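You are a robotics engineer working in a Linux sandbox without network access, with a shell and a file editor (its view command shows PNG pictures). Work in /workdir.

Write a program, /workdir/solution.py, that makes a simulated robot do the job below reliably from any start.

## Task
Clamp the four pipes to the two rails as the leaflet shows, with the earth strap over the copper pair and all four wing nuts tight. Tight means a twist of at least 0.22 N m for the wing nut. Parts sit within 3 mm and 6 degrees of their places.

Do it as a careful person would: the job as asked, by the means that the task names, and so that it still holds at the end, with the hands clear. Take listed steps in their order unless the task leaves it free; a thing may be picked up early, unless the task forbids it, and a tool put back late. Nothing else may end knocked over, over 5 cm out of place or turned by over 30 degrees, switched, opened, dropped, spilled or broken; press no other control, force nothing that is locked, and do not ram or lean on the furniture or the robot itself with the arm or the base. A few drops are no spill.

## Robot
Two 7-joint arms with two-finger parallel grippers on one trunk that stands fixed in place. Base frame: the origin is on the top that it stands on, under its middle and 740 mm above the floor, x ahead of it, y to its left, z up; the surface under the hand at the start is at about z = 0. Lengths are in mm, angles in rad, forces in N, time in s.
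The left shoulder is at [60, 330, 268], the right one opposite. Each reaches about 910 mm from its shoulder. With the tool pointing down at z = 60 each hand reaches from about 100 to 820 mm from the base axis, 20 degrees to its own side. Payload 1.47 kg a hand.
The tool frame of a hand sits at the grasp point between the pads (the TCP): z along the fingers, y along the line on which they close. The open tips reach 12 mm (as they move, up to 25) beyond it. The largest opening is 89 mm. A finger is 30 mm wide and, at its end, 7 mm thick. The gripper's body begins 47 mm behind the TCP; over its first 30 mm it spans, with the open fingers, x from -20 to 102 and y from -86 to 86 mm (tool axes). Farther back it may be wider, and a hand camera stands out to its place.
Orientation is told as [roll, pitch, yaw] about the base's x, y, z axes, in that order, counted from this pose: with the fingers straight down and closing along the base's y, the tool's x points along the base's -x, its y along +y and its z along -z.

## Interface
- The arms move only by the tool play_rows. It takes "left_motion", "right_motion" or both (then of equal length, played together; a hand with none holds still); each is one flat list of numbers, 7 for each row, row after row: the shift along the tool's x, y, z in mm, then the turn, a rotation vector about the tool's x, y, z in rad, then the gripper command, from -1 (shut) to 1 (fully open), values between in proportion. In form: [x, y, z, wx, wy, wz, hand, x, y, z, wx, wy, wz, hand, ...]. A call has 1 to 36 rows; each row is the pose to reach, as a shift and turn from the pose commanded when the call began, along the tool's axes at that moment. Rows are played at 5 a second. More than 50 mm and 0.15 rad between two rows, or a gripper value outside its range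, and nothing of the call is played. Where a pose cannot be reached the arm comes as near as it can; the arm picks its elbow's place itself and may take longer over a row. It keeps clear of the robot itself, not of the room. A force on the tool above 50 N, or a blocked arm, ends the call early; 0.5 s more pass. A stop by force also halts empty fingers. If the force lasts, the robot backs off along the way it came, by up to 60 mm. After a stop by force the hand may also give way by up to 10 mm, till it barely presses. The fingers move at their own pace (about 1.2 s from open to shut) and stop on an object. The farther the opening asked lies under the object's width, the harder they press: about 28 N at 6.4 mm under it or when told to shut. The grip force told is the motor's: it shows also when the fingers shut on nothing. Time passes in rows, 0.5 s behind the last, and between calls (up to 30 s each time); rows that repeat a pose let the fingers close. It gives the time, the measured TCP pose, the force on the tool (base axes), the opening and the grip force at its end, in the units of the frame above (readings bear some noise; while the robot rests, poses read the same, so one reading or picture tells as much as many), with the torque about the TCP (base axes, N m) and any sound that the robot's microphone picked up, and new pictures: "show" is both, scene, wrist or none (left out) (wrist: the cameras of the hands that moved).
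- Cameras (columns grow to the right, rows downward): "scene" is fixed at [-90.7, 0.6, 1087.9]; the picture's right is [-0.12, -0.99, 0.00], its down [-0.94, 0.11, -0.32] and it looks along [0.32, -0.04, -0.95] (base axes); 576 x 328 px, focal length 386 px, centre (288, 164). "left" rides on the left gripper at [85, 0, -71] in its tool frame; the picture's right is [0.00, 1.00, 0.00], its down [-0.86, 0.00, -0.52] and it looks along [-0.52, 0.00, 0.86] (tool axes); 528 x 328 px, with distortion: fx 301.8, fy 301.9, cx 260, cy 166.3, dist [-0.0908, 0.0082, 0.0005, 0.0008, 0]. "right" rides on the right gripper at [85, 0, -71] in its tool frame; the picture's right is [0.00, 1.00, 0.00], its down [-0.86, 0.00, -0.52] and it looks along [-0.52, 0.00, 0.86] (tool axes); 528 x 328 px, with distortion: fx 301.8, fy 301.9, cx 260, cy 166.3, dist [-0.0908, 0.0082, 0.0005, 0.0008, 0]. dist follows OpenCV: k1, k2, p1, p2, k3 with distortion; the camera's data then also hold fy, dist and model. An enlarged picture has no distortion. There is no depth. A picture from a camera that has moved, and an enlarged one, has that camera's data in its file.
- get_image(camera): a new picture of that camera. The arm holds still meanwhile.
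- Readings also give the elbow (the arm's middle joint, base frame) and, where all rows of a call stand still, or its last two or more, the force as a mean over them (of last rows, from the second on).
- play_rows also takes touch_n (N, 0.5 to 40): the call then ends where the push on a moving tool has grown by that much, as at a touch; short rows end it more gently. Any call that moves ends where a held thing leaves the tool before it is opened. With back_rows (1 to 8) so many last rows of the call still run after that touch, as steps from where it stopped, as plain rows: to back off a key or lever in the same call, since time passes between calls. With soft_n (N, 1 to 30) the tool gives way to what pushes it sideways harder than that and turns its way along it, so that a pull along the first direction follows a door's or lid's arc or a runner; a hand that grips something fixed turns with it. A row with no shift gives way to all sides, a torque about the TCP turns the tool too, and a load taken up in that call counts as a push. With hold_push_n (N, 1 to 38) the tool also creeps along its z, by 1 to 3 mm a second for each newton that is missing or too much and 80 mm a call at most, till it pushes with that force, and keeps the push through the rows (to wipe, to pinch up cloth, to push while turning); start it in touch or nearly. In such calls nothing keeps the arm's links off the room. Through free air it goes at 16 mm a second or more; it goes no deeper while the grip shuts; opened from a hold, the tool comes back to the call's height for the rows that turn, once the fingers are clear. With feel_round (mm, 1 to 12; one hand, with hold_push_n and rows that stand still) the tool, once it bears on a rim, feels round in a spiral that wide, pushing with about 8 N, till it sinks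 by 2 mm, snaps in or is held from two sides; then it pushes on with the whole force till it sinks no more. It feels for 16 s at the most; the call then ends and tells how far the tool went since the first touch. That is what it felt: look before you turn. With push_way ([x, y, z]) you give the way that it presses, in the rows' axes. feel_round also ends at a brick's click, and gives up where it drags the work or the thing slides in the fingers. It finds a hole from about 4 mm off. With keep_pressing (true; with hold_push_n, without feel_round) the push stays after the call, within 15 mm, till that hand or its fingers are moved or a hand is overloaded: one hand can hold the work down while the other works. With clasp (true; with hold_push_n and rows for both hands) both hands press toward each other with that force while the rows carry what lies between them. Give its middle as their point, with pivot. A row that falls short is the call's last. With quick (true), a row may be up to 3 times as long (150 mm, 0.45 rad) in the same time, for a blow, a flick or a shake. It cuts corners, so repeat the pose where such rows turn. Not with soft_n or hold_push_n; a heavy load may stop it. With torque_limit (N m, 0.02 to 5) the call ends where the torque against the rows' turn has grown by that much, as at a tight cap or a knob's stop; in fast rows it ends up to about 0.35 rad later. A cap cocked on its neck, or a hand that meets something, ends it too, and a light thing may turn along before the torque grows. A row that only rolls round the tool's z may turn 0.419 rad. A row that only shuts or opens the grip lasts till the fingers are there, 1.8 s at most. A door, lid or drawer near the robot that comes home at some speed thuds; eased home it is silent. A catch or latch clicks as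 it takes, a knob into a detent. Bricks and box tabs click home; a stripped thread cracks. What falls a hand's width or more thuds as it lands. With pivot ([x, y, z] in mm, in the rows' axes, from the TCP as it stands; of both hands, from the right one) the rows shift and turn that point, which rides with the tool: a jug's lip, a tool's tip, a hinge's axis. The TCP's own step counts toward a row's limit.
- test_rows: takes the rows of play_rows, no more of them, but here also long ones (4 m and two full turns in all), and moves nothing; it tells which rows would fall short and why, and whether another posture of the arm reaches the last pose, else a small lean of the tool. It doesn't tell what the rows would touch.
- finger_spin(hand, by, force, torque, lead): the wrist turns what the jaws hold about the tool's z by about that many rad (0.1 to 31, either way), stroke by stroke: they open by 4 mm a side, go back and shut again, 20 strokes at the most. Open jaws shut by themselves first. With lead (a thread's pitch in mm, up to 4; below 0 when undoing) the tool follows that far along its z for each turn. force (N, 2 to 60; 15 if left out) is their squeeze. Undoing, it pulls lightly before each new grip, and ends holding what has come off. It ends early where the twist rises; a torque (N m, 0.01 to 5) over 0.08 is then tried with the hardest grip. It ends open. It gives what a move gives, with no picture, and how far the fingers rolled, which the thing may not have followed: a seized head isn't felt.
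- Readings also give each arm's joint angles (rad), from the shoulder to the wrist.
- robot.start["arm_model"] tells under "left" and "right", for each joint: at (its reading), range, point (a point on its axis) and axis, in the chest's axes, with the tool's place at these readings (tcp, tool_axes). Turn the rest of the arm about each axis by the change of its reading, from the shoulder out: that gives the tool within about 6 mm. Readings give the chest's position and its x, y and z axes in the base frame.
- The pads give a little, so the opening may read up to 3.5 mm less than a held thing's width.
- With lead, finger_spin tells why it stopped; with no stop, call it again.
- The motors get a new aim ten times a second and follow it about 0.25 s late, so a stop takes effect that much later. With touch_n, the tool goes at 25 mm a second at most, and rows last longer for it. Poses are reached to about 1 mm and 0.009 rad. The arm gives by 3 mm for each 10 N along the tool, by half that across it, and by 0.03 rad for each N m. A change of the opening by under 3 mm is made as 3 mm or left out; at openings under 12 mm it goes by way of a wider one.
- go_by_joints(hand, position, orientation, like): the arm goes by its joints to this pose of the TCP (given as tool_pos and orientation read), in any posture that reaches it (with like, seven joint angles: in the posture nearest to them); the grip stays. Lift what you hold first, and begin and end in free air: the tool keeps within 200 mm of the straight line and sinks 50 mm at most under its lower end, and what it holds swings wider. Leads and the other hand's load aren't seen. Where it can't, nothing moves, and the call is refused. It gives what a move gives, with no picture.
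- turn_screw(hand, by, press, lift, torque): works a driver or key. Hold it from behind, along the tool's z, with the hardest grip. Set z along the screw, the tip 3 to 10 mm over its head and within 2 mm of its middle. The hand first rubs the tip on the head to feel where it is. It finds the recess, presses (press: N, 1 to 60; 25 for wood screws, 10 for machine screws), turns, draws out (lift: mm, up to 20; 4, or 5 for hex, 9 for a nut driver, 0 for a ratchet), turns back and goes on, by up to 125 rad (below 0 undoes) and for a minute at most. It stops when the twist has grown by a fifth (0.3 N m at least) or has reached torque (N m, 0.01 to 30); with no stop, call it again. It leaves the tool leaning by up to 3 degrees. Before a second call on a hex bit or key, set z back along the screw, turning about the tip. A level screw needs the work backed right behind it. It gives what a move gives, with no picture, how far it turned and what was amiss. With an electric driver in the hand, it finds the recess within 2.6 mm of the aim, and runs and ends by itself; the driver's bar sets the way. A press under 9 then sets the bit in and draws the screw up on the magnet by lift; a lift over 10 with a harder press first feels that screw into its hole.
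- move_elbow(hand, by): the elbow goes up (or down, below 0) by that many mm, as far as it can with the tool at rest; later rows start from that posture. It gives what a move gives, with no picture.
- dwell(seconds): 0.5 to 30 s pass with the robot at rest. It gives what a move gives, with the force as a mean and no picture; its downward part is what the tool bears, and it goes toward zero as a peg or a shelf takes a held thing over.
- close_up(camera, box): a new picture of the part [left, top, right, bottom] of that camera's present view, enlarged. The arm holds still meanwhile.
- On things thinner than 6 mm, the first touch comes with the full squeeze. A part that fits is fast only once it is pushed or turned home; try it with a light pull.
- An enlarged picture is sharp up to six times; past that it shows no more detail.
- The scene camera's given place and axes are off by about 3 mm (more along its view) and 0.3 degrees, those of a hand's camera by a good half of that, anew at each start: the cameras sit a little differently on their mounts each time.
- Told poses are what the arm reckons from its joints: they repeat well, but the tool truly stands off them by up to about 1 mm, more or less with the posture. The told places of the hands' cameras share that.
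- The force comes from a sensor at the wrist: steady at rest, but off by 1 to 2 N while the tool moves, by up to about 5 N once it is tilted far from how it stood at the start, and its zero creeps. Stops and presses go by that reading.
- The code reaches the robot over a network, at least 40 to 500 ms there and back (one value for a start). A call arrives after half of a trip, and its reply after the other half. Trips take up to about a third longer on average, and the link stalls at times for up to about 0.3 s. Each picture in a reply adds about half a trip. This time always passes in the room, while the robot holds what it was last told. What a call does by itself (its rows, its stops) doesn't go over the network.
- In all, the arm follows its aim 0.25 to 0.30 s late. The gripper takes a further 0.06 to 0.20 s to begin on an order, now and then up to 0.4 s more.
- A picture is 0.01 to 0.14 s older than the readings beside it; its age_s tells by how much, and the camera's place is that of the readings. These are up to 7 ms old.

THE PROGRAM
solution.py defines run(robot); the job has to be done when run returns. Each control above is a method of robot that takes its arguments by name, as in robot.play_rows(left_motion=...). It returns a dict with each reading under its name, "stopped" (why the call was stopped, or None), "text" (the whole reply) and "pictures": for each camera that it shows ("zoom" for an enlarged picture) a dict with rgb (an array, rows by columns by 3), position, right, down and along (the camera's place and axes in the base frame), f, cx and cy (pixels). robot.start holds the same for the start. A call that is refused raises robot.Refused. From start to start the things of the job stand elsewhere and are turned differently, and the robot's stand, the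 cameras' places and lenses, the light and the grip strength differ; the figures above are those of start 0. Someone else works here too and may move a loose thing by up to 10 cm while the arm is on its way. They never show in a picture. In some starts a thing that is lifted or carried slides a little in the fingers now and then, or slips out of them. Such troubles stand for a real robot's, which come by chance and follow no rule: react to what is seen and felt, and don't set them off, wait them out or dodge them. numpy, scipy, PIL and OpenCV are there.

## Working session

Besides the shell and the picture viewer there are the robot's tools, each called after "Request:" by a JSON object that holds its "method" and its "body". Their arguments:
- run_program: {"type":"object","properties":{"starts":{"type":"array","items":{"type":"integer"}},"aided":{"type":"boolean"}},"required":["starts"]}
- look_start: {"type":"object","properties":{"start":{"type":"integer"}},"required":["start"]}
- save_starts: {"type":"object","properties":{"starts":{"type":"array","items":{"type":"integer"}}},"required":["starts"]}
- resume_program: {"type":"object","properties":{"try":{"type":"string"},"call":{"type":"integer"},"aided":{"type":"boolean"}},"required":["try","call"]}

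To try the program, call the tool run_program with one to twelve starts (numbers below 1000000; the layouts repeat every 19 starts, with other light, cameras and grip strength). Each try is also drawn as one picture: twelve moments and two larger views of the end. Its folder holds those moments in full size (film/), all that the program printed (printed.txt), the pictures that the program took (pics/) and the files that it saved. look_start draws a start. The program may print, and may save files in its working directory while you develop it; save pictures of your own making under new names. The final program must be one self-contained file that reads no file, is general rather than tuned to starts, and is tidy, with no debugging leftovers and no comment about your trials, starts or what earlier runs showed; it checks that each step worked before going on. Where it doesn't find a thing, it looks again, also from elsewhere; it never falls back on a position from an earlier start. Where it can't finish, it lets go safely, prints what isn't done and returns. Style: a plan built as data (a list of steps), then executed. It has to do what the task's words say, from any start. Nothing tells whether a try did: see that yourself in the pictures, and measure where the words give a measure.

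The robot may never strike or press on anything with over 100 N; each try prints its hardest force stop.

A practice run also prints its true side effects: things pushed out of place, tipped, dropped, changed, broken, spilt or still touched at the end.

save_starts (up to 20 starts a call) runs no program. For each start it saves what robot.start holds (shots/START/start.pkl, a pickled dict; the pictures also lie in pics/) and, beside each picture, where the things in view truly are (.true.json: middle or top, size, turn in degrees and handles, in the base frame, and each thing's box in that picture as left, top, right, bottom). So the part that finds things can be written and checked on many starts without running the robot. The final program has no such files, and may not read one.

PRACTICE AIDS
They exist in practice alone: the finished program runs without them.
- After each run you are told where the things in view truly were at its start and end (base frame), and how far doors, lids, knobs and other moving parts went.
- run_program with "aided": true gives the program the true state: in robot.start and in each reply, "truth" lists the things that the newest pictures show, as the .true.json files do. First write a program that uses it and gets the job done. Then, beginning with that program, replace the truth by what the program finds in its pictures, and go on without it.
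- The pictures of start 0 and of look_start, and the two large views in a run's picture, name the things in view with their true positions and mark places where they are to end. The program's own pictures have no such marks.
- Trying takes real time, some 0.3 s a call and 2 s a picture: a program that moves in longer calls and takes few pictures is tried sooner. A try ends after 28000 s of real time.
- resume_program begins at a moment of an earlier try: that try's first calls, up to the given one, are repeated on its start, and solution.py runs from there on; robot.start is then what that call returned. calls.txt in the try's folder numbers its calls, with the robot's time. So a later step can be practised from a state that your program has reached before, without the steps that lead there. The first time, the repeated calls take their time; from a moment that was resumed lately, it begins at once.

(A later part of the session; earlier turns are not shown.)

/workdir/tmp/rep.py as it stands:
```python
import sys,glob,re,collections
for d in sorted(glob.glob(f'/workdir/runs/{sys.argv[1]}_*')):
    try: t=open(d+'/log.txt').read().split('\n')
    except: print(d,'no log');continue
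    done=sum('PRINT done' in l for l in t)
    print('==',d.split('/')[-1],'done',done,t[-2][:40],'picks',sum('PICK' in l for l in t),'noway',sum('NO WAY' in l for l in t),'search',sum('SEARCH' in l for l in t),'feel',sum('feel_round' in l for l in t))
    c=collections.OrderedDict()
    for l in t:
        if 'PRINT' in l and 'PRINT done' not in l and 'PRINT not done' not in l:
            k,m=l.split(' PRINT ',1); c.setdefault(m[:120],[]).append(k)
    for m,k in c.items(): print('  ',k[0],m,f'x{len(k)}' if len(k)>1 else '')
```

Request:
{"method": "run_program", "body": {"starts": [1,5,11,12,13,14,15,16,17,18]}}

```text
start 1: the program ran to its end; ended at 2060 s after 1154 calls; force stops 0; side effects: none; picture: runs/050_start1/film.png
truly, at the start (base frame, mm): small clamp saddle middle [116.0, 172.0, 11.0], turned 14.0 degrees; small clamp top middle [116.0, 45.0, 11.0], turned 92.0 degrees; hot copper pipe middle [340.0, 403.0, 17.0], turned -90.0 degrees; small clamp saddle middle [86.0, -111.0, 11.0], turned 77.0 degrees; small clamp top middle [469.0, -119.0, 11.0], turned 47.0 degrees; cold copper pipe middle [340.0, 453.0, 17.0], turned -90.0 degrees; large clamp saddle middle [383.0, -41.0, 14.0], turned 112.0 degrees; large clamp top middle [564.0, -143.0, 13.0], turned -96.0 degrees; waste pipe middle [340.0, 508.0, 22.0], turned -90.0 degrees; large clamp saddle middle [452.0, -278.0, 14.0], turned 135.0 degrees; large clamp top middle [253.0, -107.0, 13.0], turned 117.0 degrees; waste pipe middle [340.0, 569.0, 22.0], turned -90.0 degrees; earth strap middle [143.0, 450.0, 10.0], turned 166.0 degrees; wing nut middle [139.0, 249.0, 7.0], turned -74.0 degrees; leaflet middle [633.0, 221.0, 133.0], turned -80.0 degrees
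truly, at the end (base frame, mm): small clamp saddle middle [275.0, 251.0, 32.0], turned 90.0 degrees; small clamp top middle [405.0, 252.0, 54.0], turned 91.0 degrees; hot copper pipe middle [340.0, 273.0, 43.0], turned -90.0 degrees; small clamp top middle [274.0, 251.0, 53.0], turned 90.0 degrees; cold copper pipe middle [339.0, 231.0, 43.0], turned -90.0 degrees; large clamp saddle middle [405.0, 134.0, 35.0], turned 90.0 degrees; large clamp top middle [274.0, 134.0, 61.0], turned -90.0 degrees; waste pipe middle [340.0, 108.0, 48.0], turned -90.0 degrees; large clamp saddle middle [275.0, 134.0, 35.0], turned -90.0 degrees; large clamp top middle [405.0, 134.0, 61.0], turned 90.0 degrees; waste pipe middle [340.0, 160.0, 48.0], turned -90.0 degrees; earth strap middle [340.0, 252.0, 74.0], turned -179.0 degrees; wing nut middle [405.0, 252.0, 77.0], turned 113.0 degrees; wing nut middle [160.0, 306.0, 7.0], turned -8.0 degrees; wing nut middle [275.0, 252.0, 77.0], turned -154.0 degrees; wing nut middle [275.0, 134.0, 84.0], turned -91.0 degrees
stopped: gave up after 20 attempts
end 2056.9 1154

start 5: the program ran to its end; ended at 1680 s after 1002 calls; force stops 0; side effects: none; picture: runs/050_start5/film.png
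truly, at the start (base frame, mm): small clamp saddle middle [94.0, 88.0, 11.0], turned 179.0 degrees; small clamp top middle [143.0, -33.0, 11.0], turned -49.0 degrees; hot copper pipe middle [340.0, 303.0, 17.0], turned -90.0 degrees; small clamp saddle middle [238.0, -129.0, 11.0], turned -36.0 degrees; small clamp top middle [614.0, -203.0, 11.0], turned -65.0 degrees; cold copper pipe middle [340.0, 353.0, 17.0], turned -90.0 degrees; large clamp saddle middle [103.0, -153.0, 14.0], turned -60.0 degrees; large clamp top middle [380.0, -107.0, 13.0], turned 170.0 degrees; waste pipe middle [340.0, 408.0, 22.0], turned -90.0 degrees; large clamp saddle middle [251.0, -381.0, 14.0], turned -97.0 degrees; large clamp top middle [407.0, -324.0, 13.0], turned 108.0 degrees; waste pipe middle [340.0, 469.0, 22.0], turned -90.0 degrees; earth strap middle [150.0, 248.0, 10.0], turned -4.0 degrees; wing nut middle [35.0, 176.0, 7.0], turned -54.0 degrees; wing nut middle [135.0, 175.0, 7.0], turned 30.0 degrees; wing nut middle [447.0, 4.0, 7.0], turned -2.0 degrees
truly, at the end (base frame, mm): small clamp saddle middle [405.0, 152.0, 32.0], turned 90.0 degrees; small clamp top middle [275.0, 152.0, 53.0], turned -90.0 degrees; hot copper pipe middle [339.0, 173.0, 43.0], turned -90.0 degrees; small clamp top middle [406.0, 152.0, 54.0], turned 90.0 degrees; cold copper pipe middle [339.0, 131.0, 43.0], turned -90.0 degrees; large clamp saddle middle [275.0, 35.0, 35.0], turned -90.0 degrees; large clamp top middle [405.0, 34.0, 61.0], turned -90.0 degrees; waste pipe middle [340.0, 9.0, 48.0], turned -90.0 degrees; large clamp saddle middle [405.0, 34.0, 35.0], turned 90.0 degrees; large clamp top middle [276.0, 35.0, 61.0], turned -90.0 degrees; waste pipe middle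 [339.0, 60.0, 48.0], turned -90.0 degrees; earth strap middle [340.0, 152.0, 74.0], turned -179.0 degrees; wing nut middle [405.0, 34.0, 85.0], turned -97.0 degrees; wing nut middle [275.0, 34.0, 85.0], turned 138.0 degrees; wing nut middle [405.0, 152.0, 77.0], turned 113.0 degrees; wing nut middle [275.0, 152.0, 77.0], turned -166.0 degrees
end 1679.7 1002

start 11: the program ran to its end; ended at 1478 s after 878 calls; force stops 0; side effects: none; picture: runs/050_start11/film.png
truly, at the start (base frame, mm): small clamp top middle [216.0, -286.0, 11.0], turned 44.0 degrees; hot copper pipe middle [340.0, 403.0, 17.0], turned -90.0 degrees; small clamp saddle middle [308.0, 5.0, 11.0], turned -33.0 degrees; small clamp top middle [413.0, -72.0, 11.0], turned -53.0 degrees; cold copper pipe middle [340.0, 453.0, 17.0], turned -90.0 degrees; large clamp saddle middle [120.0, -75.0, 14.0], turned 45.0 degrees; large clamp top middle [378.0, -174.0, 13.0], turned -41.0 degrees; waste pipe middle [340.0, 508.0, 22.0], turned -90.0 degrees; large clamp saddle middle [219.0, -116.0, 14.0], turned -62.0 degrees; large clamp top middle [495.0, -96.0, 13.0], turned -104.0 degrees; waste pipe middle [340.0, 569.0, 22.0], turned -90.0 degrees; earth strap middle [201.0, 350.0, 10.0], turned 86.0 degrees; wing nut middle [170.0, 492.0, 7.0], turned 36.0 degrees; wing nut middle [467.0, 338.0, 7.0], turned 95.0 degrees; wing nut middle [479.0, 108.0, 7.0], turned 112.0 degrees; wing nut middle [143.0, 127.0, 7.0], turned 95.0 degrees
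truly, at the end (base frame, mm): small clamp saddle middle [405.0, 253.0, 32.0], turned 90.0 degrees; small clamp top middle [404.0, 252.0, 53.0], turned 90.0 degrees; hot copper pipe middle [340.0, 274.0, 43.0], turned -90.0 degrees; small clamp saddle middle [275.0, 253.0, 32.0], turned 90.0 degrees; small clamp top middle [275.0, 253.0, 54.0], turned 90.0 degrees; cold copper pipe middle [340.0, 232.0, 43.0], turned -90.0 degrees; large clamp saddle middle [405.0, 135.0, 35.0], turned 90.0 degrees; large clamp top middle [275.0, 134.0, 61.0], turned 90.0 degrees; waste pipe middle [341.0, 109.0, 48.0], turned -90.0 degrees; large clamp top middle [405.0, 135.0, 61.0], turned -90.0 degrees; waste pipe middle [341.0, 161.0, 48.0], turned -90.0 degrees; wing nut middle [405.0, 134.0, 84.0], turned -127.0 degrees; wing nut middle [275.0, 252.0, 77.0], turned -33.0 degrees; wing nut middle [405.0, 252.0, 77.0], turned -125.0 degrees; wing nut middle [275.0, 134.0, 84.0], turned 90.0 degrees; connector channel middle [170.0, -785.0, 12.0], turned -92.0 degrees
end 1478.3 878

start 12: the program ran to its end; ended at 2848 s after 1416 calls; force stops 0; side effects: none; picture: runs/050_start12/film.png
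truly, at the start (base frame, mm): small clamp saddle middle [440.0, -332.0, 11.0], turned -50.0 degrees; small clamp top middle [299.0, -592.0, 11.0], turned -13.0 degrees; hot copper pipe middle [340.0, 103.0, 17.0], turned -90.0 degrees; small clamp saddle middle [318.0, -321.0, 11.0], turned -72.0 degrees; small clamp top middle [465.0, -187.0, 11.0], turned 104.0 degrees; cold copper pipe middle [340.0, 153.0, 17.0], turned -90.0 degrees; large clamp saddle middle [253.0, -359.0, 14.0], turned -89.0 degrees; large clamp top middle [115.0, -436.0, 13.0], turned 31.0 degrees; waste pipe middle [340.0, 208.0, 22.0], turned -90.0 degrees; large clamp saddle middle [254.0, -457.0, 14.0], turned -26.0 degrees; large clamp top middle [565.0, -404.0, 13.0], turned 79.0 degrees; waste pipe middle [340.0, 269.0, 22.0], turned -90.0 degrees; earth strap middle [82.0, 180.0, 10.0], turned -18.0 degrees; wing nut middle [85.0, -118.0, 7.0], turned 1.0 degrees; leaflet middle [608.0, -18.0, 133.0], turned -92.0 degrees; lock bolt middle [212.0, -814.0, 32.0], turned -90.0 degrees
truly, at the end (base frame, mm): small clamp saddle middle [275.0, -48.0, 32.0], turned 90.0 degrees; small clamp top middle [406.0, -47.0, 54.0], turned 91.0 degrees; hot copper pipe middle [340.0, -27.0, 43.0], turned -90.0 degrees; small clamp top middle [275.0, -48.0, 53.0], turned -90.0 degrees; cold copper pipe middle [340.0, -69.0, 43.0], turned -90.0 degrees; large clamp saddle middle [405.0, -166.0, 35.0], turned 90.0 degrees; large clamp top middle [405.0, -166.0, 61.0], turned 90.0 degrees; waste pipe middle [340.0, -140.0, 48.0], turned -90.0 degrees; large clamp saddle middle [275.0, -165.0, 35.0], turned 90.0 degrees; large clamp top middle [276.0, -165.0, 61.0], turned 90.0 degrees;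 waste pipe middle [342.0, -192.0, 48.0], turned -90.0 degrees; earth strap middle [340.0, -48.0, 74.0], turned -179.0 degrees; wing nut middle [405.0, -166.0, 84.0], turned -98.0 degrees; lock bolt middle [212.0, -866.0, 32.0], turned -90.0 degrees; lock bolt middle [212.0, -814.0, 32.0], turned -90.0 degrees; lock bolt middle [278.0, -866.0, 32.0], turned -90.0 degrees
end 2847.7 1416

start 13: the program ran to its end; ended at 1535 s after 906 calls; force stops 0; side effects: none; picture: runs/050_start13/film.png
truly, at the start (base frame, mm): small clamp saddle middle [54.0, 153.0, 11.0], turned 65.0 degrees; small clamp top middle [142.0, -212.0, 11.0], turned 126.0 degrees; hot copper pipe middle [340.0, 403.0, 17.0], turned -90.0 degrees; small clamp saddle middle [181.0, 208.0, 11.0], turned -59.0 degrees; small clamp top middle [400.0, -53.0, 11.0], turned 59.0 degrees; cold copper pipe middle [340.0, 453.0, 17.0], turned -90.0 degrees; large clamp saddle middle [239.0, 40.0, 14.0], turned 137.0 degrees; large clamp top middle [472.0, -258.0, 13.0], turned 116.0 degrees; waste pipe middle [340.0, 508.0, 22.0], turned -90.0 degrees; large clamp saddle middle [69.0, -106.0, 14.0], turned 92.0 degrees; large clamp top middle [359.0, -183.0, 13.0], turned -52.0 degrees; waste pipe middle [340.0, 569.0, 22.0], turned -90.0 degrees; earth strap middle [168.0, 447.0, 10.0], turned -112.0 degrees; wing nut middle [464.0, 316.0, 7.0], turned -40.0 degrees; wing nut middle [297.0, -71.0, 7.0], turned 72.0 degrees; wing nut middle [459.0, 33.0, 7.0], turned 141.0 degrees
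truly, at the end (base frame, mm): small clamp top middle [405.0, 252.0, 54.0], turned 90.0 degrees; hot copper pipe middle [341.0, 273.0, 43.0], turned -90.0 degrees; small clamp top middle [274.0, 252.0, 53.0], turned 90.0 degrees; cold copper pipe middle [340.0, 231.0, 43.0], turned -90.0 degrees; large clamp saddle middle [405.0, 135.0, 35.0], turned 90.0 degrees; large clamp top middle [404.0, 134.0, 61.0], turned -90.0 degrees; waste pipe middle [340.0, 108.0, 48.0], turned -90.0 degrees; large clamp top middle [275.0, 134.0, 61.0], turned 90.0 degrees; waste pipe middle [341.0, 160.0, 48.0], turned -90.0 degrees; earth strap middle [340.0, 251.0, 74.0], turned -180.0 degrees; wing nut middle [405.0, 134.0, 84.0], turned -101.0 degrees; wing nut middle [405.0, 252.0, 77.0], turned 112.0 degrees; connector channel middle [170.0, -785.0, 12.0], turned -92.0 degrees; cone spring middle [275.0, 850.0, 12.0], turned -170.0 degrees; short splice rail middle [265.0, -700.0, 23.0], turned -93.0 degrees; collar nut middle [345.0, 880.0, 7.0], turned 107.0 degrees
end 1535.0 906

start 14: the program ran to its end; ended at 1854 s after 1006 calls; force stops 0; side effects: none; picture: runs/050_start14/film.png
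truly, at the start (base frame, mm): small clamp saddle middle [204.0, -448.0, 11.0], turned 99.0 degrees; small clamp top middle [46.0, -604.0, 11.0], turned 65.0 degrees; hot copper pipe middle [340.0, 3.0, 17.0], turned -90.0 degrees; small clamp saddle middle [377.0, -429.0, 11.0], turned -3.0 degrees; small clamp top middle [477.0, -558.0, 11.0], turned 96.0 degrees; cold copper pipe middle [340.0, 53.0, 17.0], turned -90.0 degrees; large clamp saddle middle [186.0, -558.0, 14.0], turned -50.0 degrees; large clamp top middle [368.0, -510.0, 13.0], turned -53.0 degrees; waste pipe middle [340.0, 108.0, 22.0], turned -90.0 degrees; large clamp saddle middle [250.0, -690.0, 14.0], turned -144.0 degrees; large clamp top middle [424.0, -658.0, 13.0], turned -39.0 degrees; waste pipe middle [340.0, 169.0, 22.0], turned -90.0 degrees; wing nut middle [110.0, -179.0, 7.0], turned -23.0 degrees; wing nut middle [200.0, -38.0, 7.0], turned -27.0 degrees; wing nut middle [454.0, -160.0, 7.0], turned -31.0 degrees; wing nut middle [470.0, -383.0, 7.0], turned 149.0 degrees
truly, at the end (base frame, mm): small clamp top middle [405.0, -148.0, 54.0], turned -90.0 degrees; hot copper pipe middle [340.0, -127.0, 43.0], turned -90.0 degrees; small clamp top middle [275.0, -148.0, 53.0], turned -90.0 degrees; cold copper pipe middle [340.0, -169.0, 43.0], turned -90.0 degrees; large clamp saddle middle [405.0, -266.0, 35.0], turned 90.0 degrees; large clamp top middle [405.0, -266.0, 61.0], turned 90.0 degrees; waste pipe middle [340.0, -240.0, 48.0], turned -90.0 degrees; large clamp saddle middle [275.0, -266.0, 35.0], turned -90.0 degrees; large clamp top middle [275.0, -266.0, 61.0], turned -90.0 degrees; waste pipe middle [340.0, -292.0, 48.0], turned -90.0 degrees; earth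 strap middle [339.0, -148.0, 74.0], turned -179.0 degrees; wing nut middle [405.0, -266.0, 84.0], turned 82.0 degrees; wing nut middle [405.0, -148.0, 77.0], turned 129.0 degrees; wing nut middle [275.0, -148.0, 77.0], turned -156.0 degrees; wing nut middle [275.0, -266.0, 84.0], turned 58.0 degrees; lock bolt middle [212.0, -914.0, 32.0], turned -90.0 degrees
end 1853.7 1006

start 15: the program ran to its end; ended at 1749 s after 1031 calls; force stops 0; side effects: none; picture: runs/050_start15/film.png
truly, at the start (base frame, mm): small clamp saddle middle [172.0, -565.0, 11.0], turned -75.0 degrees; small clamp top middle [575.0, -762.0, 11.0], turned -63.0 degrees; hot copper pipe middle [340.0, -197.0, 17.0], turned -90.0 degrees; small clamp saddle middle [293.0, -674.0, 11.0], turned 134.0 degrees; small clamp top middle [456.0, -611.0, 11.0], turned -94.0 degrees; cold copper pipe middle [340.0, -147.0, 17.0], turned -90.0 degrees; large clamp saddle middle [53.0, -579.0, 14.0], turned 72.0 degrees; large clamp top middle [112.0, -740.0, 13.0], turned 100.0 degrees; waste pipe middle [340.0, -92.0, 22.0], turned -90.0 degrees; large clamp saddle middle [203.0, -727.0, 14.0], turned -104.0 degrees; large clamp top middle [393.0, -755.0, 13.0], turned 123.0 degrees; waste pipe middle [340.0, -31.0, 22.0], turned -90.0 degrees; wing nut middle [150.0, -381.0, 7.0], turned 9.0 degrees; wing nut middle [204.0, -295.0, 7.0], turned -124.0 degrees; wing nut middle [233.0, -389.0, 7.0], turned 22.0 degrees; wing nut middle [193.0, -450.0, 7.0], turned -154.0 degrees
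truly, at the end (base frame, mm): small clamp saddle middle [275.0, -349.0, 32.0], turned -90.0 degrees; small clamp top middle [406.0, -348.0, 53.0], turned -90.0 degrees; hot copper pipe middle [340.0, -327.0, 43.0], turned -90.0 degrees; small clamp saddle middle [405.0, -348.0, 32.0], turned 90.0 degrees; small clamp top middle [276.0, -348.0, 54.0], turned -90.0 degrees; cold copper pipe middle [340.0, -369.0, 43.0], turned -90.0 degrees; large clamp saddle middle [275.0, -465.0, 35.0], turned 89.0 degrees; large clamp top middle [406.0, -467.0, 61.0], turned 90.0 degrees; waste pipe middle [340.0, -440.0, 48.0], turned -91.0 degrees; large clamp saddle middle [406.0, -467.0, 35.0], turned -90.0 degrees; large clamp top middle [274.0, -465.0, 61.0], turned 90.0 degrees; waste pipe middle [339.0, -492.0, 48.0], turned -91.0 degrees; earth strap middle [341.0, -348.0, 74.0], turned 0.0 degrees; wing nut middle [149.0, -383.0, 7.0], turned 48.0 degrees; wing nut middle [275.0, -348.0, 77.0], turned -37.0 degrees; wing nut middle [233.0, -389.0, 7.0], turned 22.0 degrees
stopped: gave up after 20 attempts
end 1749.1 1031

start 16: the program ran to its end; ended at 1914 s after 1047 calls; force stops 0; side effects: none; picture: runs/050_start16/film.png
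truly, at the start (base frame, mm): small clamp saddle middle [183.0, -528.0, 11.0], turned -35.0 degrees; small clamp top middle [528.0, -652.0, 11.0], turned -107.0 degrees; hot copper pipe middle [340.0, -97.0, 17.0], turned -90.0 degrees; small clamp saddle middle [351.0, -621.0, 11.0], turned -119.0 degrees; small clamp top middle [342.0, -523.0, 11.0], turned 72.0 degrees; cold copper pipe middle [340.0, -47.0, 17.0], turned -90.0 degrees; large clamp saddle middle [65.0, -689.0, 14.0], turned 171.0 degrees; large clamp top middle [321.0, -733.0, 13.0], turned -143.0 degrees; waste pipe middle [340.0, 8.0, 22.0], turned -90.0 degrees; large clamp saddle middle [53.0, -540.0, 14.0], turned -118.0 degrees; large clamp top middle [466.0, -543.0, 13.0], turned -81.0 degrees; waste pipe middle [340.0, 69.0, 22.0], turned -90.0 degrees; wing nut middle [105.0, -444.0, 7.0], turned 9.0 degrees; wing nut middle [480.0, -283.0, 7.0], turned -156.0 degrees; wing nut middle [483.0, -377.0, 7.0], turned -50.0 degrees; lock bolt middle [212.0, -1014.0, 32.0], turned -90.0 degrees
truly, at the end (base frame, mm): small clamp top middle [404.0, -248.0, 54.0], turned 90.0 degrees; hot copper pipe middle [340.0, -227.0, 43.0], turned -90.0 degrees; small clamp saddle middle [275.0, -248.0, 32.0], turned -90.0 degrees; small clamp top middle [275.0, -248.0, 53.0], turned -90.0 degrees; cold copper pipe middle [340.0, -269.0, 43.0], turned -90.0 degrees; large clamp saddle middle [275.0, -367.0, 35.0], turned 90.0 degrees; large clamp top middle [275.0, -367.0, 61.0], turned -90.0 degrees; waste pipe middle [340.0, -341.0, 48.0], turned -90.0 degrees; large clamp saddle middle [405.0, -367.0, 35.0], turned 90.0 degrees; large clamp top middle [405.0, -367.0, 61.0], turned -90.0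 degrees; waste pipe middle [340.0, -393.0, 48.0], turned -90.0 degrees; earth strap middle [341.0, -248.0, 74.0], turned -179.0 degrees; wing nut middle [405.0, -248.0, 77.0], turned -55.0 degrees; wing nut middle [275.0, -366.0, 85.0], turned 133.0 degrees; wing nut middle [275.0, -248.0, 77.0], turned 14.0 degrees; wing nut middle [394.0, -614.0, 11.0], turned 121.0 degrees
stopped: gave up after 20 attempts
end 1914.1 1047

start 17: the program ran to its end; ended at 1457 s after 884 calls; force stops 0; side effects: none; picture: runs/050_start17/film.png
truly, at the start (base frame, mm): small clamp saddle middle [453.0, -598.0, 11.0], turned 4.0 degrees; small clamp top middle [465.0, -743.0, 11.0], turned -166.0 degrees; hot copper pipe middle [340.0, -197.0, 17.0], turned -90.0 degrees; small clamp saddle middle [226.0, -641.0, 11.0], turned -19.0 degrees; small clamp top middle [311.0, -684.0, 11.0], turned -106.0 degrees; cold copper pipe middle [340.0, -147.0, 17.0], turned -90.0 degrees; large clamp saddle middle [57.0, -519.0, 14.0], turned -43.0 degrees; large clamp top middle [158.0, -835.0, 13.0], turned -68.0 degrees; waste pipe middle [340.0, -92.0, 22.0], turned -90.0 degrees; large clamp saddle middle [329.0, -795.0, 14.0], turned 110.0 degrees; large clamp top middle [426.0, -888.0, 13.0], turned -26.0 degrees; waste pipe middle [340.0, -31.0, 22.0], turned -90.0 degrees; earth strap middle [175.0, -62.0, 10.0], turned -74.0 degrees; wing nut middle [229.0, -515.0, 7.0], turned 55.0 degrees; wing nut middle [79.0, -739.0, 7.0], turned -66.0 degrees
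truly, at the end (base frame, mm): small clamp saddle middle [404.0, -349.0, 32.0], turned -90.0 degrees; small clamp top middle [405.0, -348.0, 54.0], turned 90.0 degrees; hot copper pipe middle [340.0, -328.0, 43.0], turned -90.0 degrees; small clamp top middle [275.0, -349.0, 53.0], turned -90.0 degrees; cold copper pipe middle [340.0, -370.0, 43.0], turned -90.0 degrees; large clamp saddle middle [404.0, -467.0, 35.0], turned -90.0 degrees; large clamp top middle [275.0, -467.0, 61.0], turned -90.0 degrees; waste pipe middle [339.0, -441.0, 48.0], turned -90.0 degrees; large clamp top middle [405.0, -467.0, 61.0], turned -90.0 degrees; waste pipe middle [339.0, -493.0, 48.0], turned -90.0 degrees; earth strap middle [339.0, -349.0, 74.0], turned 180.0 degrees; wing nut middle [405.0, -348.0, 77.0], turned 129.0 degrees; wing nut middle [405.0, -466.0, 84.0], turned -126.0 degrees; lock bolt middle [212.0, -1114.0, 32.0], turned -90.0 degrees; lock bolt middle [212.0, -1166.0, 32.0], turned -90.0 degrees
end 1456.9 884

start 18: the program ran to its end; ended at 1911 s after 1078 calls; force stops 0; side effects: none; picture: runs/050_start18/film.png
truly, at the start (base frame, mm): small clamp saddle middle [80.0, -181.0, 11.0], turned -139.0 degrees; small clamp top middle [367.0, -466.0, 11.0], turned 119.0 degrees; hot copper pipe middle [340.0, 3.0, 17.0], turned -90.0 degrees; small clamp saddle middle [212.0, -173.0, 11.0], turned 66.0 degrees; small clamp top middle [484.0, -654.0, 11.0], turned -87.0 degrees; cold copper pipe middle [340.0, 53.0, 17.0], turned -90.0 degrees; large clamp saddle middle [274.0, -531.0, 14.0], turned 104.0 degrees; large clamp top middle [522.0, -549.0, 13.0], turned 97.0 degrees; waste pipe middle [340.0, 108.0, 22.0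], turned -90.0 degrees; large clamp saddle middle [226.0, -406.0, 14.0], turned -45.0 degrees; large clamp top middle [366.0, -603.0, 13.0], turned 153.0 degrees; waste pipe middle [340.0, 169.0, 22.0], turned -90.0 degrees; earth strap middle [74.0, 149.0, 10.0], turned 106.0 degrees; wing nut middle [194.0, -90.0, 7.0], turned -22.0 degrees; wing nut middle [267.0, -44.0, 7.0], turned 169.0 degrees; wing nut middle [36.0, -464.0, 7.0], turned 143.0 degrees
truly, at the end (base frame, mm): small clamp top middle [274.0, -148.0, 53.0], turned -90.0 degrees; hot copper pipe middle [339.0, -127.0, 43.0], turned -90.0 degrees; small clamp top middle [405.0, -148.0, 54.0], turned 90.0 degrees; cold copper pipe middle [340.0, -169.0, 43.0], turned -90.0 degrees; large clamp saddle middle [405.0, -266.0, 35.0], turned -90.0 degrees; large clamp top middle [405.0, -266.0, 61.0], turned -90.0 degrees; waste pipe middle [340.0, -240.0, 48.0], turned -90.0 degrees; large clamp top middle [275.0, -266.0, 61.0], turned -90.0 degrees; waste pipe middle [339.0, -292.0, 48.0], turned -90.0 degrees; earth strap middle [340.0, -149.0, 74.0], turned -180.0 degrees; wing nut middle [405.0, -266.0, 84.0], turned 68.0 degrees; wing nut middle [275.0, -266.0, 84.0], turned 62.0 degrees; lock bolt middle [212.0, -914.0, 32.0], turned -90.0 degrees; lock bolt middle [212.0, -966.0, 32.0], turned -90.0 degrees; lock bolt middle [278.0, -914.0, 32.0], turned -90.0 degrees; lock bolt middle [278.0, -966.0, 32.0], turned -90.0 degrees
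end 1910.4 1078
```

```bash
cd /workdir; python3 tmp/rep.py 050
```

```text
== 050_start1 done 20 [2057|1154] END cpu 324.625043032 picks 21 noway 0 search 20 feel 0
   [864|612] wing nut on the far small top: the wing nut slipped out of the fingers 
   [1345|841] wing nut on the far large top: no hand gets at the wing nut x20
   [2057|1154] stopped: gave up after 20 attempts 
== 050_start11 done 22 [1478|878] END cpu 71.527535251 picks 21 noway 0 search 0 feel 0
== 050_start12 done 22 [2848|1416] END cpu 336.374491665 picks 29 noway 0 search 15 feel 1
   [602|422] large top on the far rail: the large top slipped out of the fingers x2
   [652|455] large top on the far rail: the large top isn't where it was seen x7
   [1962|1072] wing nut on the far small top: the wing nut isn't where it was seen x2
   [2250|1192] wing nut on the near large top: the wing nut isn't where it was seen 
== 050_start13 done 22 [1535|906] END cpu 88.960932198 picks 22 noway 0 search 2 feel 1
== 050_start14 done 22 [1854|1006] END cpu 110.368338329 picks 23 noway 3 search 4 feel 0
   [726|481] wing nut on the near small top: the wing nut slipped out of the fingers 
   [978|584] wing nut on the far small top: the wing nut isn't where it was seen 
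== 050_start15 done 18 [1749|1031] END cpu 466.619320636 picks 19 noway 2 search 19 feel 5
   [343|260] room beside the plate: no hand gets at the wing nut 
   [1016|711] wing nut on the near large top: the fingers shut on 0 mm instead of 21 mm 
   [1038|728] wing nut on the near large top: no hand gets at the wing nut x18
   [1086|745] wing nut on the near large top: the wing nut isn't where it was seen 
   [1745|1030] stopped: gave up after 20 attempts 
== 050_start16 done 20 [1914|1047] END cpu 240.645692478 picks 21 noway 3 search 22 feel 1
   [573|434] small top on the far rail: the fingers shut on 0 mm instead of 30 mm 
   [581|437] small top on the far rail: the small top isn't where it was seen 
   [1172|768] wing nut on the near large top: the wing nut isn't where it was seen 
   [1519|893] wing nut on the far large top: no wing nut is to be had x20
   [1908|1045] stopped: gave up after 20 attempts 
== 050_start17 done 22 [1457|884] END cpu 87.66647017 picks 23 noway 2 search 1 feel 2
   [444|354] small top on the far rail: the small top doesn't sit right 
== 050_start18 done 22 [1910|1078] END cpu 119.915789469 picks 24 noway 3 search 5 feel 0
   [208|133] large saddle on the near rail: the fingers shut on 0 mm instead of 30 mm 
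   [262|174] large saddle on the far rail: the large saddle isn't where it was seen 
   [1236|724] wing nut on the near large top: the fingers shut on 10 mm instead of 39 mm 
== 050_start5 done 22 [1680|1002] END cpu 95.155183128 picks 23 noway 0 search 4 feel 4
   [325|230] room beside the plate: the fingers shut on 16 mm instead of 21 mm 
   [1501|926] wing nut on the far large top: the wing nut slipped out of the fingers 
```

```bash
cd /workdir && grep -n -E "PRINT|PICK|PUSH|SEARCH|found|SET DOWN|inspect|NO WAY" runs/050_start1/log.txt | sed -n '/done: earth/,$p' | cut -c1-220 | head -42; grep -E "PICK wing|PUSH|SET DOWN" runs/050_start1/log.txt | head -8| cut -c1-200; grep survey runs/050_start1/log.txt | grep -o "wing nut[^;]*" | tr '\n' ';'
```

```text
166:[636|502] PRINT done: earth strap over the copper pair
167:[643|506] inspect wing nut [326.8 -52.   10.6] moved [ 5.7 -1.8  0. ] q0.68 up1.00 
168:[646|508] PICK wing nut left w 4 [326.8 -52.   36.2] b-119 l0 cost 2.9 direct
178:[668|528] PRINT done: wing nut on the near small top
198:[843|598] PRINT done: wing nut on the near small top tight
199:[853|604] inspect wing nut [184.8 579.7   6.9] moved [-2.4 -1.   0.1] q0.87 up-0.18 
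200:[855|606] PICK wing nut left w 39 [193.  576.3  24.7] b-22 l0 cost 6.1 relay
204:[864|612] PRINT wing nut on the far small top: the wing nut slipped out of the fingers
205:[864|612] SEARCH wing nut [209.  582.2 113.8]
206:[865|614] found [157. 305.] q0.88 u-0.2; [137. 248.] q0.85 u-0.2; [198. 579.] q0.98 u-0.2
207:[872|618] inspect wing nut [198.4 579.1   7.1] moved [ 0.2 -0.   0.3] q0.88 up-0.18 
208:[874|620] PICK wing nut left w 39 [205.5 573.8  24.7] b-35 l0 cost 6.7 relay
212:[893|634] SET DOWN [320.1 689.6  10.5]
213:[905|642] inspect wing nut [319.5 690.   10.7] moved [-0.6  0.5  0.1] q0.69 up1.00 
214:[907|644] PICK wing nut left w 4 [319.5 690.   36.6] b50 l0 cost 3.0 direct
224:[932|664] PRINT done: wing nut on the far small top
240:[1058|707] PRINT done: wing nut on the far small top tight
243:[1078|717] inspect wing nut [138.7 248.7   6.7] moved [ 2.   1.  -0.1] q0.81 up-0.18 
244:[1085|720] inspect wing nut [138.8 247.9   6.6] moved [ 0.2 -0.8 -0.1] q0.81 up-0.17 
245:[1093|723] inspect wing nut [138.2 248.8   6.4] moved [-0.7  0.9 -0.1] q0.81 up-0.17 
246:[1096|725] PICK wing nut right w 31.7 [139.3 241.7  32. ] b-31 l14 cost 25.6 relay
250:[1115|738] SET DOWN [320.6 -50.2   6.8]
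252:[1123|742] inspect wing nut [321.1 -50.6   6.9] moved [ 0.4 -0.3  0.1] q0.87 up-0.18 
253:[1125|744] PICK wing nut right w 39 [312.4 -49.   24.7] b168 l0 cost 9.1 relay
257:[1141|755] SET DOWN [319.9 -50.3  10.6]
259:[1164|768] inspect wing nut [328.  -54.2  10.6] moved [ 8.1 -3.9  0. ] q0.74 up1.00 
260:[1167|770] PICK wing nut left w 4 [328.  -54.2  36.2] b-112 l0 cost 2.5 direct
270:[1190|790] PRINT done: wing nut on the near large top
289:[1337|836] PRINT done: wing nut on the near large top tight
292:[1345|841] PRINT wing nut on the far large top: no hand gets at the wing nut
293:[1345|841] SEARCH wing nut [340.3 190.    0. ]
294:[1370|850] found [157. 305.] q0.88 u-0.2
297:[1380|854] PRINT wing nut on the far large top: no hand gets at the wing nut
298:[1380|854] SEARCH wing nut [340.3 190.    0. ]
299:[1405|863] found [157. 305.] q0.88 u-0.2
302:[1414|867] PRINT wing nut on the far large top: no hand gets at the wing nut
303:[1414|867] SEARCH wing nut [340.3 190.    0. ]
304:[1438|876] found [159. 307.] q0.88 u-0.2
312:[1454|886] PRINT wing nut on the far large top: no hand gets at the wing nut
313:[1454|886] SEARCH wing nut [340.3 190.    0. ]
314:[1478|895] found [159. 307.] q0.91 u-0.4
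323:[1486|905] PRINT wing nut on the far large top: no hand gets at the wing nut
[283|208] PICK wing nut right w 39 [179.5 110.1  24.7] b123 l0 cost 6.1 relay
[302|221] SET DOWN [321.1 -50.2  10.6]
[646|508] PICK wing nut left w 4 [326.8 -52.   36.2] b-119 l0 cost 2.9 direct
[855|606] PICK wing nut left w 39 [193.  576.3  24.7] b-22 l0 cost 6.1 relay
[874|620] PICK wing nut left w 39 [205.5 573.8  24.7] b-35 l0 cost 6.7 relay
[893|634] SET DOWN [320.1 689.6  10.5]
[907|644] PICK wing nut left w 4 [319.5 690.   36.6] b50 l0 cost 3.0 direct
[1096|725] PICK wing nut right w 31.7 [139.3 241.7  32. ] b-31 l14 cost 25.6 relay
wing nut [187. 581.] 0.95;wing nut [183. 102.] 0.92;wing nut [157. 305.] 0.88;wing nut [137. 248.] 0.85;wing nut [411. 917.] 0.38;wing nut [414. 853.] 0.36;wing nut [354. 823.] 0.34;wing nut [354. 883.] 0.34;wing nut [277. 848.] 0.33;wing nut [225. 822.] 0.32;wing nut [221. 878.] 0.31;wing nut [352. 946.] 0.31;wing nut [ 213. -419.] 0.30;
```

View /workdir/runs/050_start1/film.png

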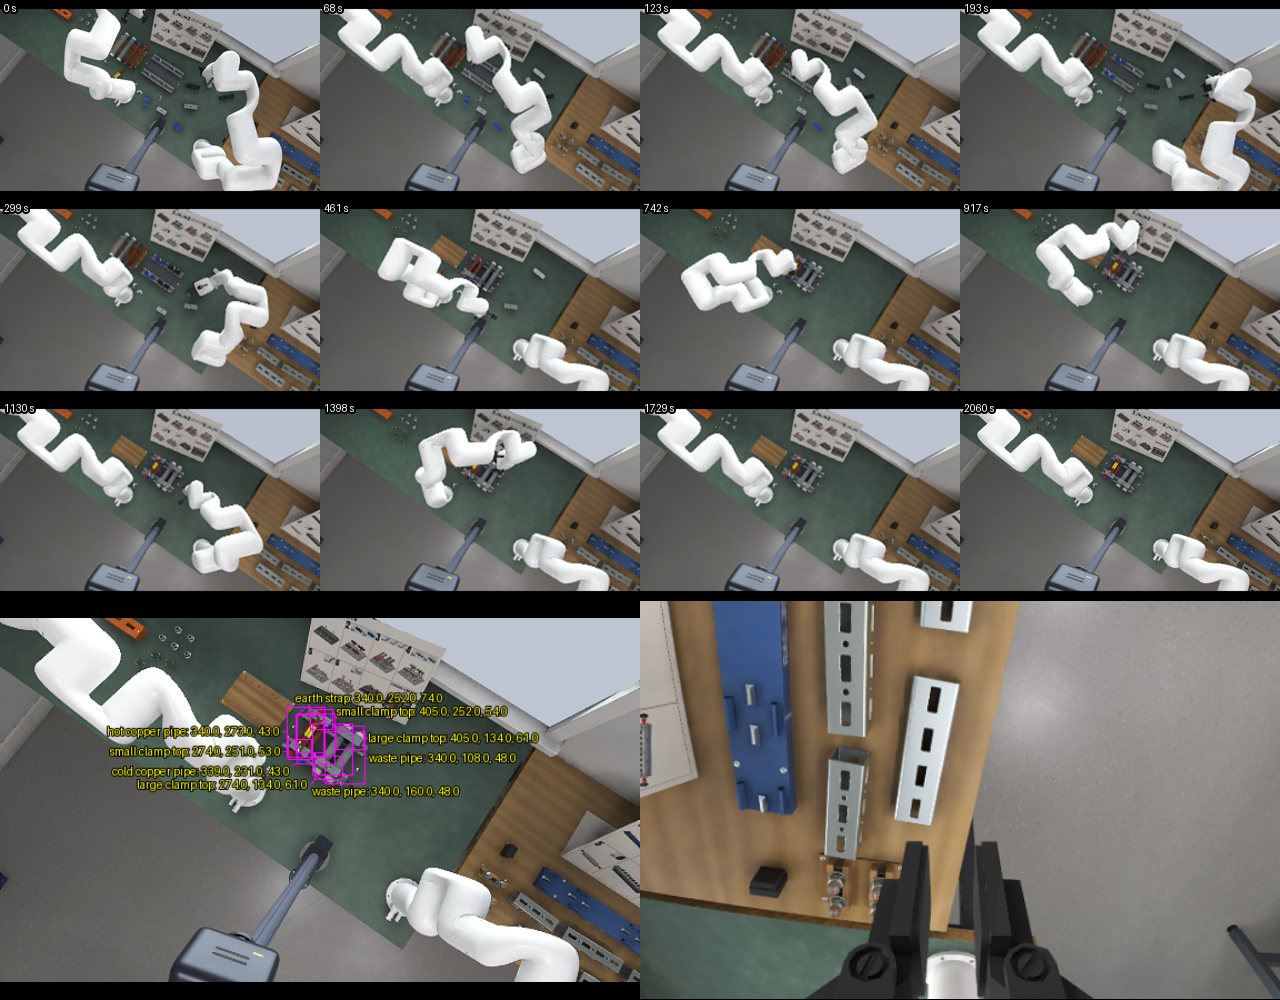

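```bash
cd /workdir && sed -n '290,322p' runs/050_start1/log.txt | cut -c1-330; echo; grep -n -E "PRINT|PICK|PUSH|SEARCH|found|SET DOWN|inspect|NO WAY|test" runs/050_start15/log.txt | sed -n '/done: large saddle on the far/,/done: room/p' | cut -c1-250 | head -42;
```

```text
[1345|840]    test right hand would fall short: row 1 (row 1: the arm would meet the robot's body; short by 697.0 mm and 1.414 rad; no clear posture reaches the last pose from here)
[1345|841]    test right hand would fall short: row 1 (row 1: the arm would meet the robot's body; short by 759.0 mm and 0.454 rad; no clear posture reaches the last pose from here)
[1345|841] PRINT wing nut on the far large top: no hand gets at the wing nut
[1345|841] SEARCH wing nut [340.3 190.    0. ]
[1370|850] found [157. 305.] q0.88 u-0.2
[1380|853]    test right hand would fall short: row 1 (row 1: the arm would meet the robot's body; short by 697.0 mm and 1.414 rad; no clear posture reaches the last pose from here)
[1380|854]    test right hand would fall short: row 1 (row 1: the arm would meet the robot's body; short by 759.0 mm and 0.454 rad; no clear posture reaches the last pose from here)
[1380|854] PRINT wing nut on the far large top: no hand gets at the wing nut
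[1380|854] SEARCH wing nut [340.3 190.    0. ]
[1405|863] found [157. 305.] q0.88 u-0.2
[1414|866]    test right hand would fall short: row 1 (row 1: the arm would meet the robot's body; short by 697.0 mm and 1.414 rad; no clear posture reaches the last pose from here)
[1414|867]    test right hand would fall short: row 1 (row 1: the arm would meet the robot's body; short by 759.0 mm and 0.454 rad; no clear posture reaches the last pose from here)
[1414|867] PRINT wing nut on the far large top: no hand gets at the wing nut
[1414|867] SEARCH wing nut [340.3 190.    0. ]
[1438|876] found [159. 307.] q0.88 u-0.2
[1446|879]    test right hand would fall short: row 1 (row 1: the arm would meet the robot's body; short by 685.0 mm and 1.536 rad; no clear posture reaches the last pose from here)
[1446|880]    test right hand would fall short: row 1 (row 1: the arm would meet the robot's body; short by 707.0 mm and 1.623 rad; no clear posture reaches the last pose from here)
[1446|881]    test right hand would fall short: row 1 (row 1: the arm would meet the robot's body; short by 738.0 mm and 0.367 rad; no clear posture reaches the last pose from here)
[1446|882]    test right hand would fall short: row 1 (row 1: the arm would meet the robot's body; short by 746.0 mm and 0.349 rad; no clear posture reaches the last pose from here)
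[1446|883]    test right hand would fall short: row 1 (row 1: the arm would meet the robot's body; short by 698.0 mm and 1.414 rad; no clear posture reaches the last pose from here)
[1446|884]    test right hand would fall short: row 1 (row 1: the arm would meet the robot's body; short by 758.0 mm and 0.454 rad; no clear posture reaches the last pose from here)
[1454|886]    test left hand would fall short: row 1 (row 1: the arm would meet the robot's body; short by 53.0 mm and 0.175 rad; no clear posture reaches the last pose from here)
[1454|886] PRINT wing nut on the far large top: no hand gets at the wing nut
[1454|886] SEARCH wing nut [340.3 190.    0. ]
[1478|895] found [159. 307.] q0.91 u-0.4
[1486|898]    test right hand would fall short: row 1 (row 1: the arm would meet the robot's body; short by 686.0 mm and 1.536 rad; no clear posture reaches the last pose from here)
[1486|899]    test right hand would fall short: row 1 (row 1: the arm would meet the robot's body; short by 710.0 mm and 1.641 rad; no clear posture reaches the last pose from here)
[1486|900]    test right hand would fall short: row 1 (row 1: the arm would meet the robot's body; short by 742.0 mm and 0.349 rad; no clear posture reaches the last pose from here)
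[1486|901]    test right hand would fall short: row 1 (row 1: the arm would meet the robot's body; short by 749.0 mm and 0.349 rad; no clear posture reaches the last pose from here)
[1486|902]    test right hand would fall short: row 1 (row 1: the arm would meet the robot's body; short by 699.0 mm and 1.431 rad; no clear posture reaches the last pose from here)
[1486|903]    test right hand would fall short: row 1 (row 1: the arm would meet the robot's body; short by 730.0 mm and 1.553 rad; no clear posture reaches the last pose from here)
[1486|904]    test right hand would fall short: row 1 (row 1: the arm would meet the robot's body; short by 746.0 mm and 0.436 rad; no clear posture reaches the last pose from here)
[1486|905]    test right hand would fall short: row 1 (row 1: the arm would meet the robot's body; short by 738.0 mm and 0.436 rad; no clear posture reaches the last pose from here)

60:[203|169] PRINT done: large saddle on the far rail
61:[207|171]    test right hand would fall short: row 1 (row 1: the arm would meet the robot's body; short by 44.0 mm and 0.471 rad; no clear posture reaches the last pose from here; it does with the tool turned by [-0.122, 0.244, 0.0] rad about the 
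62:[213|176] inspect wing nut [ 192.8 -451.5    6.5] moved [ 1.4  1.3 -0.2] q0.80 up-0.18 
63:[216|178] PUSH wing nut right [ 192.8 -451.5    6.5] [ 195.5 -418.5   30.8] b-95 l30 by [ -10.  -124.6    0. ] cost 18.3
66:[227|182] SEARCH wing nut [ 186.4 -531.8    6.5]
67:[229|184] found [ 149. -383.] q0.93 u-0.2; [ 231. -392.] q0.91 u-0.2; [ 204. -297.] q0.87 u-0.2; [ 189. -557.] q0.79 u-0.2
68:[238|188] inspect wing nut [ 189.2 -555.6    7. ] moved [-0.2  0.9  0.2] q0.87 up-0.19 
69:[245|191] inspect wing nut [ 189.5 -555.9    6.4] moved [ 0.3 -0.3 -0.5] q0.75 up-0.19 
70:[247|193] PICK wing nut right w 39 [ 185.8 -548.    24.7] b-66 l0 cost 14.0 relay
74:[265|206] SET DOWN [ 320.3 -650.1    6.8]
75:[270|208]    test right hand would fall short: row 1 (row 1: the arm would meet the robot's body; short by 89.0 mm and 0.489 rad; another posture of the arm reaches the last pose)
76:[284|218] inspect wing nut [ 204.5 -295.8    6.9] moved [0.2 0.7 0.1] q0.88 up-0.18 
77:[286|220] PICK wing nut right w 39 [ 199.4 -292.4   27.1] b146 l10 cost 14.4 relay
81:[318|242] SET DOWN [360.2  70.2  10.6]
82:[321|244]    test right hand would fall short: row 1 (row 1: the arm would meet the robot's body; short by 197.0 mm and 0.524 rad; another posture of the arm reaches the last pose)
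83:[343|260] inspect wing nut [ 233.6 -389.9    6.7] moved [ 2.5  2.2 -0.1] q0.84 up-0.18 
84:[343|260] PRINT room beside the plate: no hand gets at the wing nut
85:[343|260] PRINT done: room beside the plate
```

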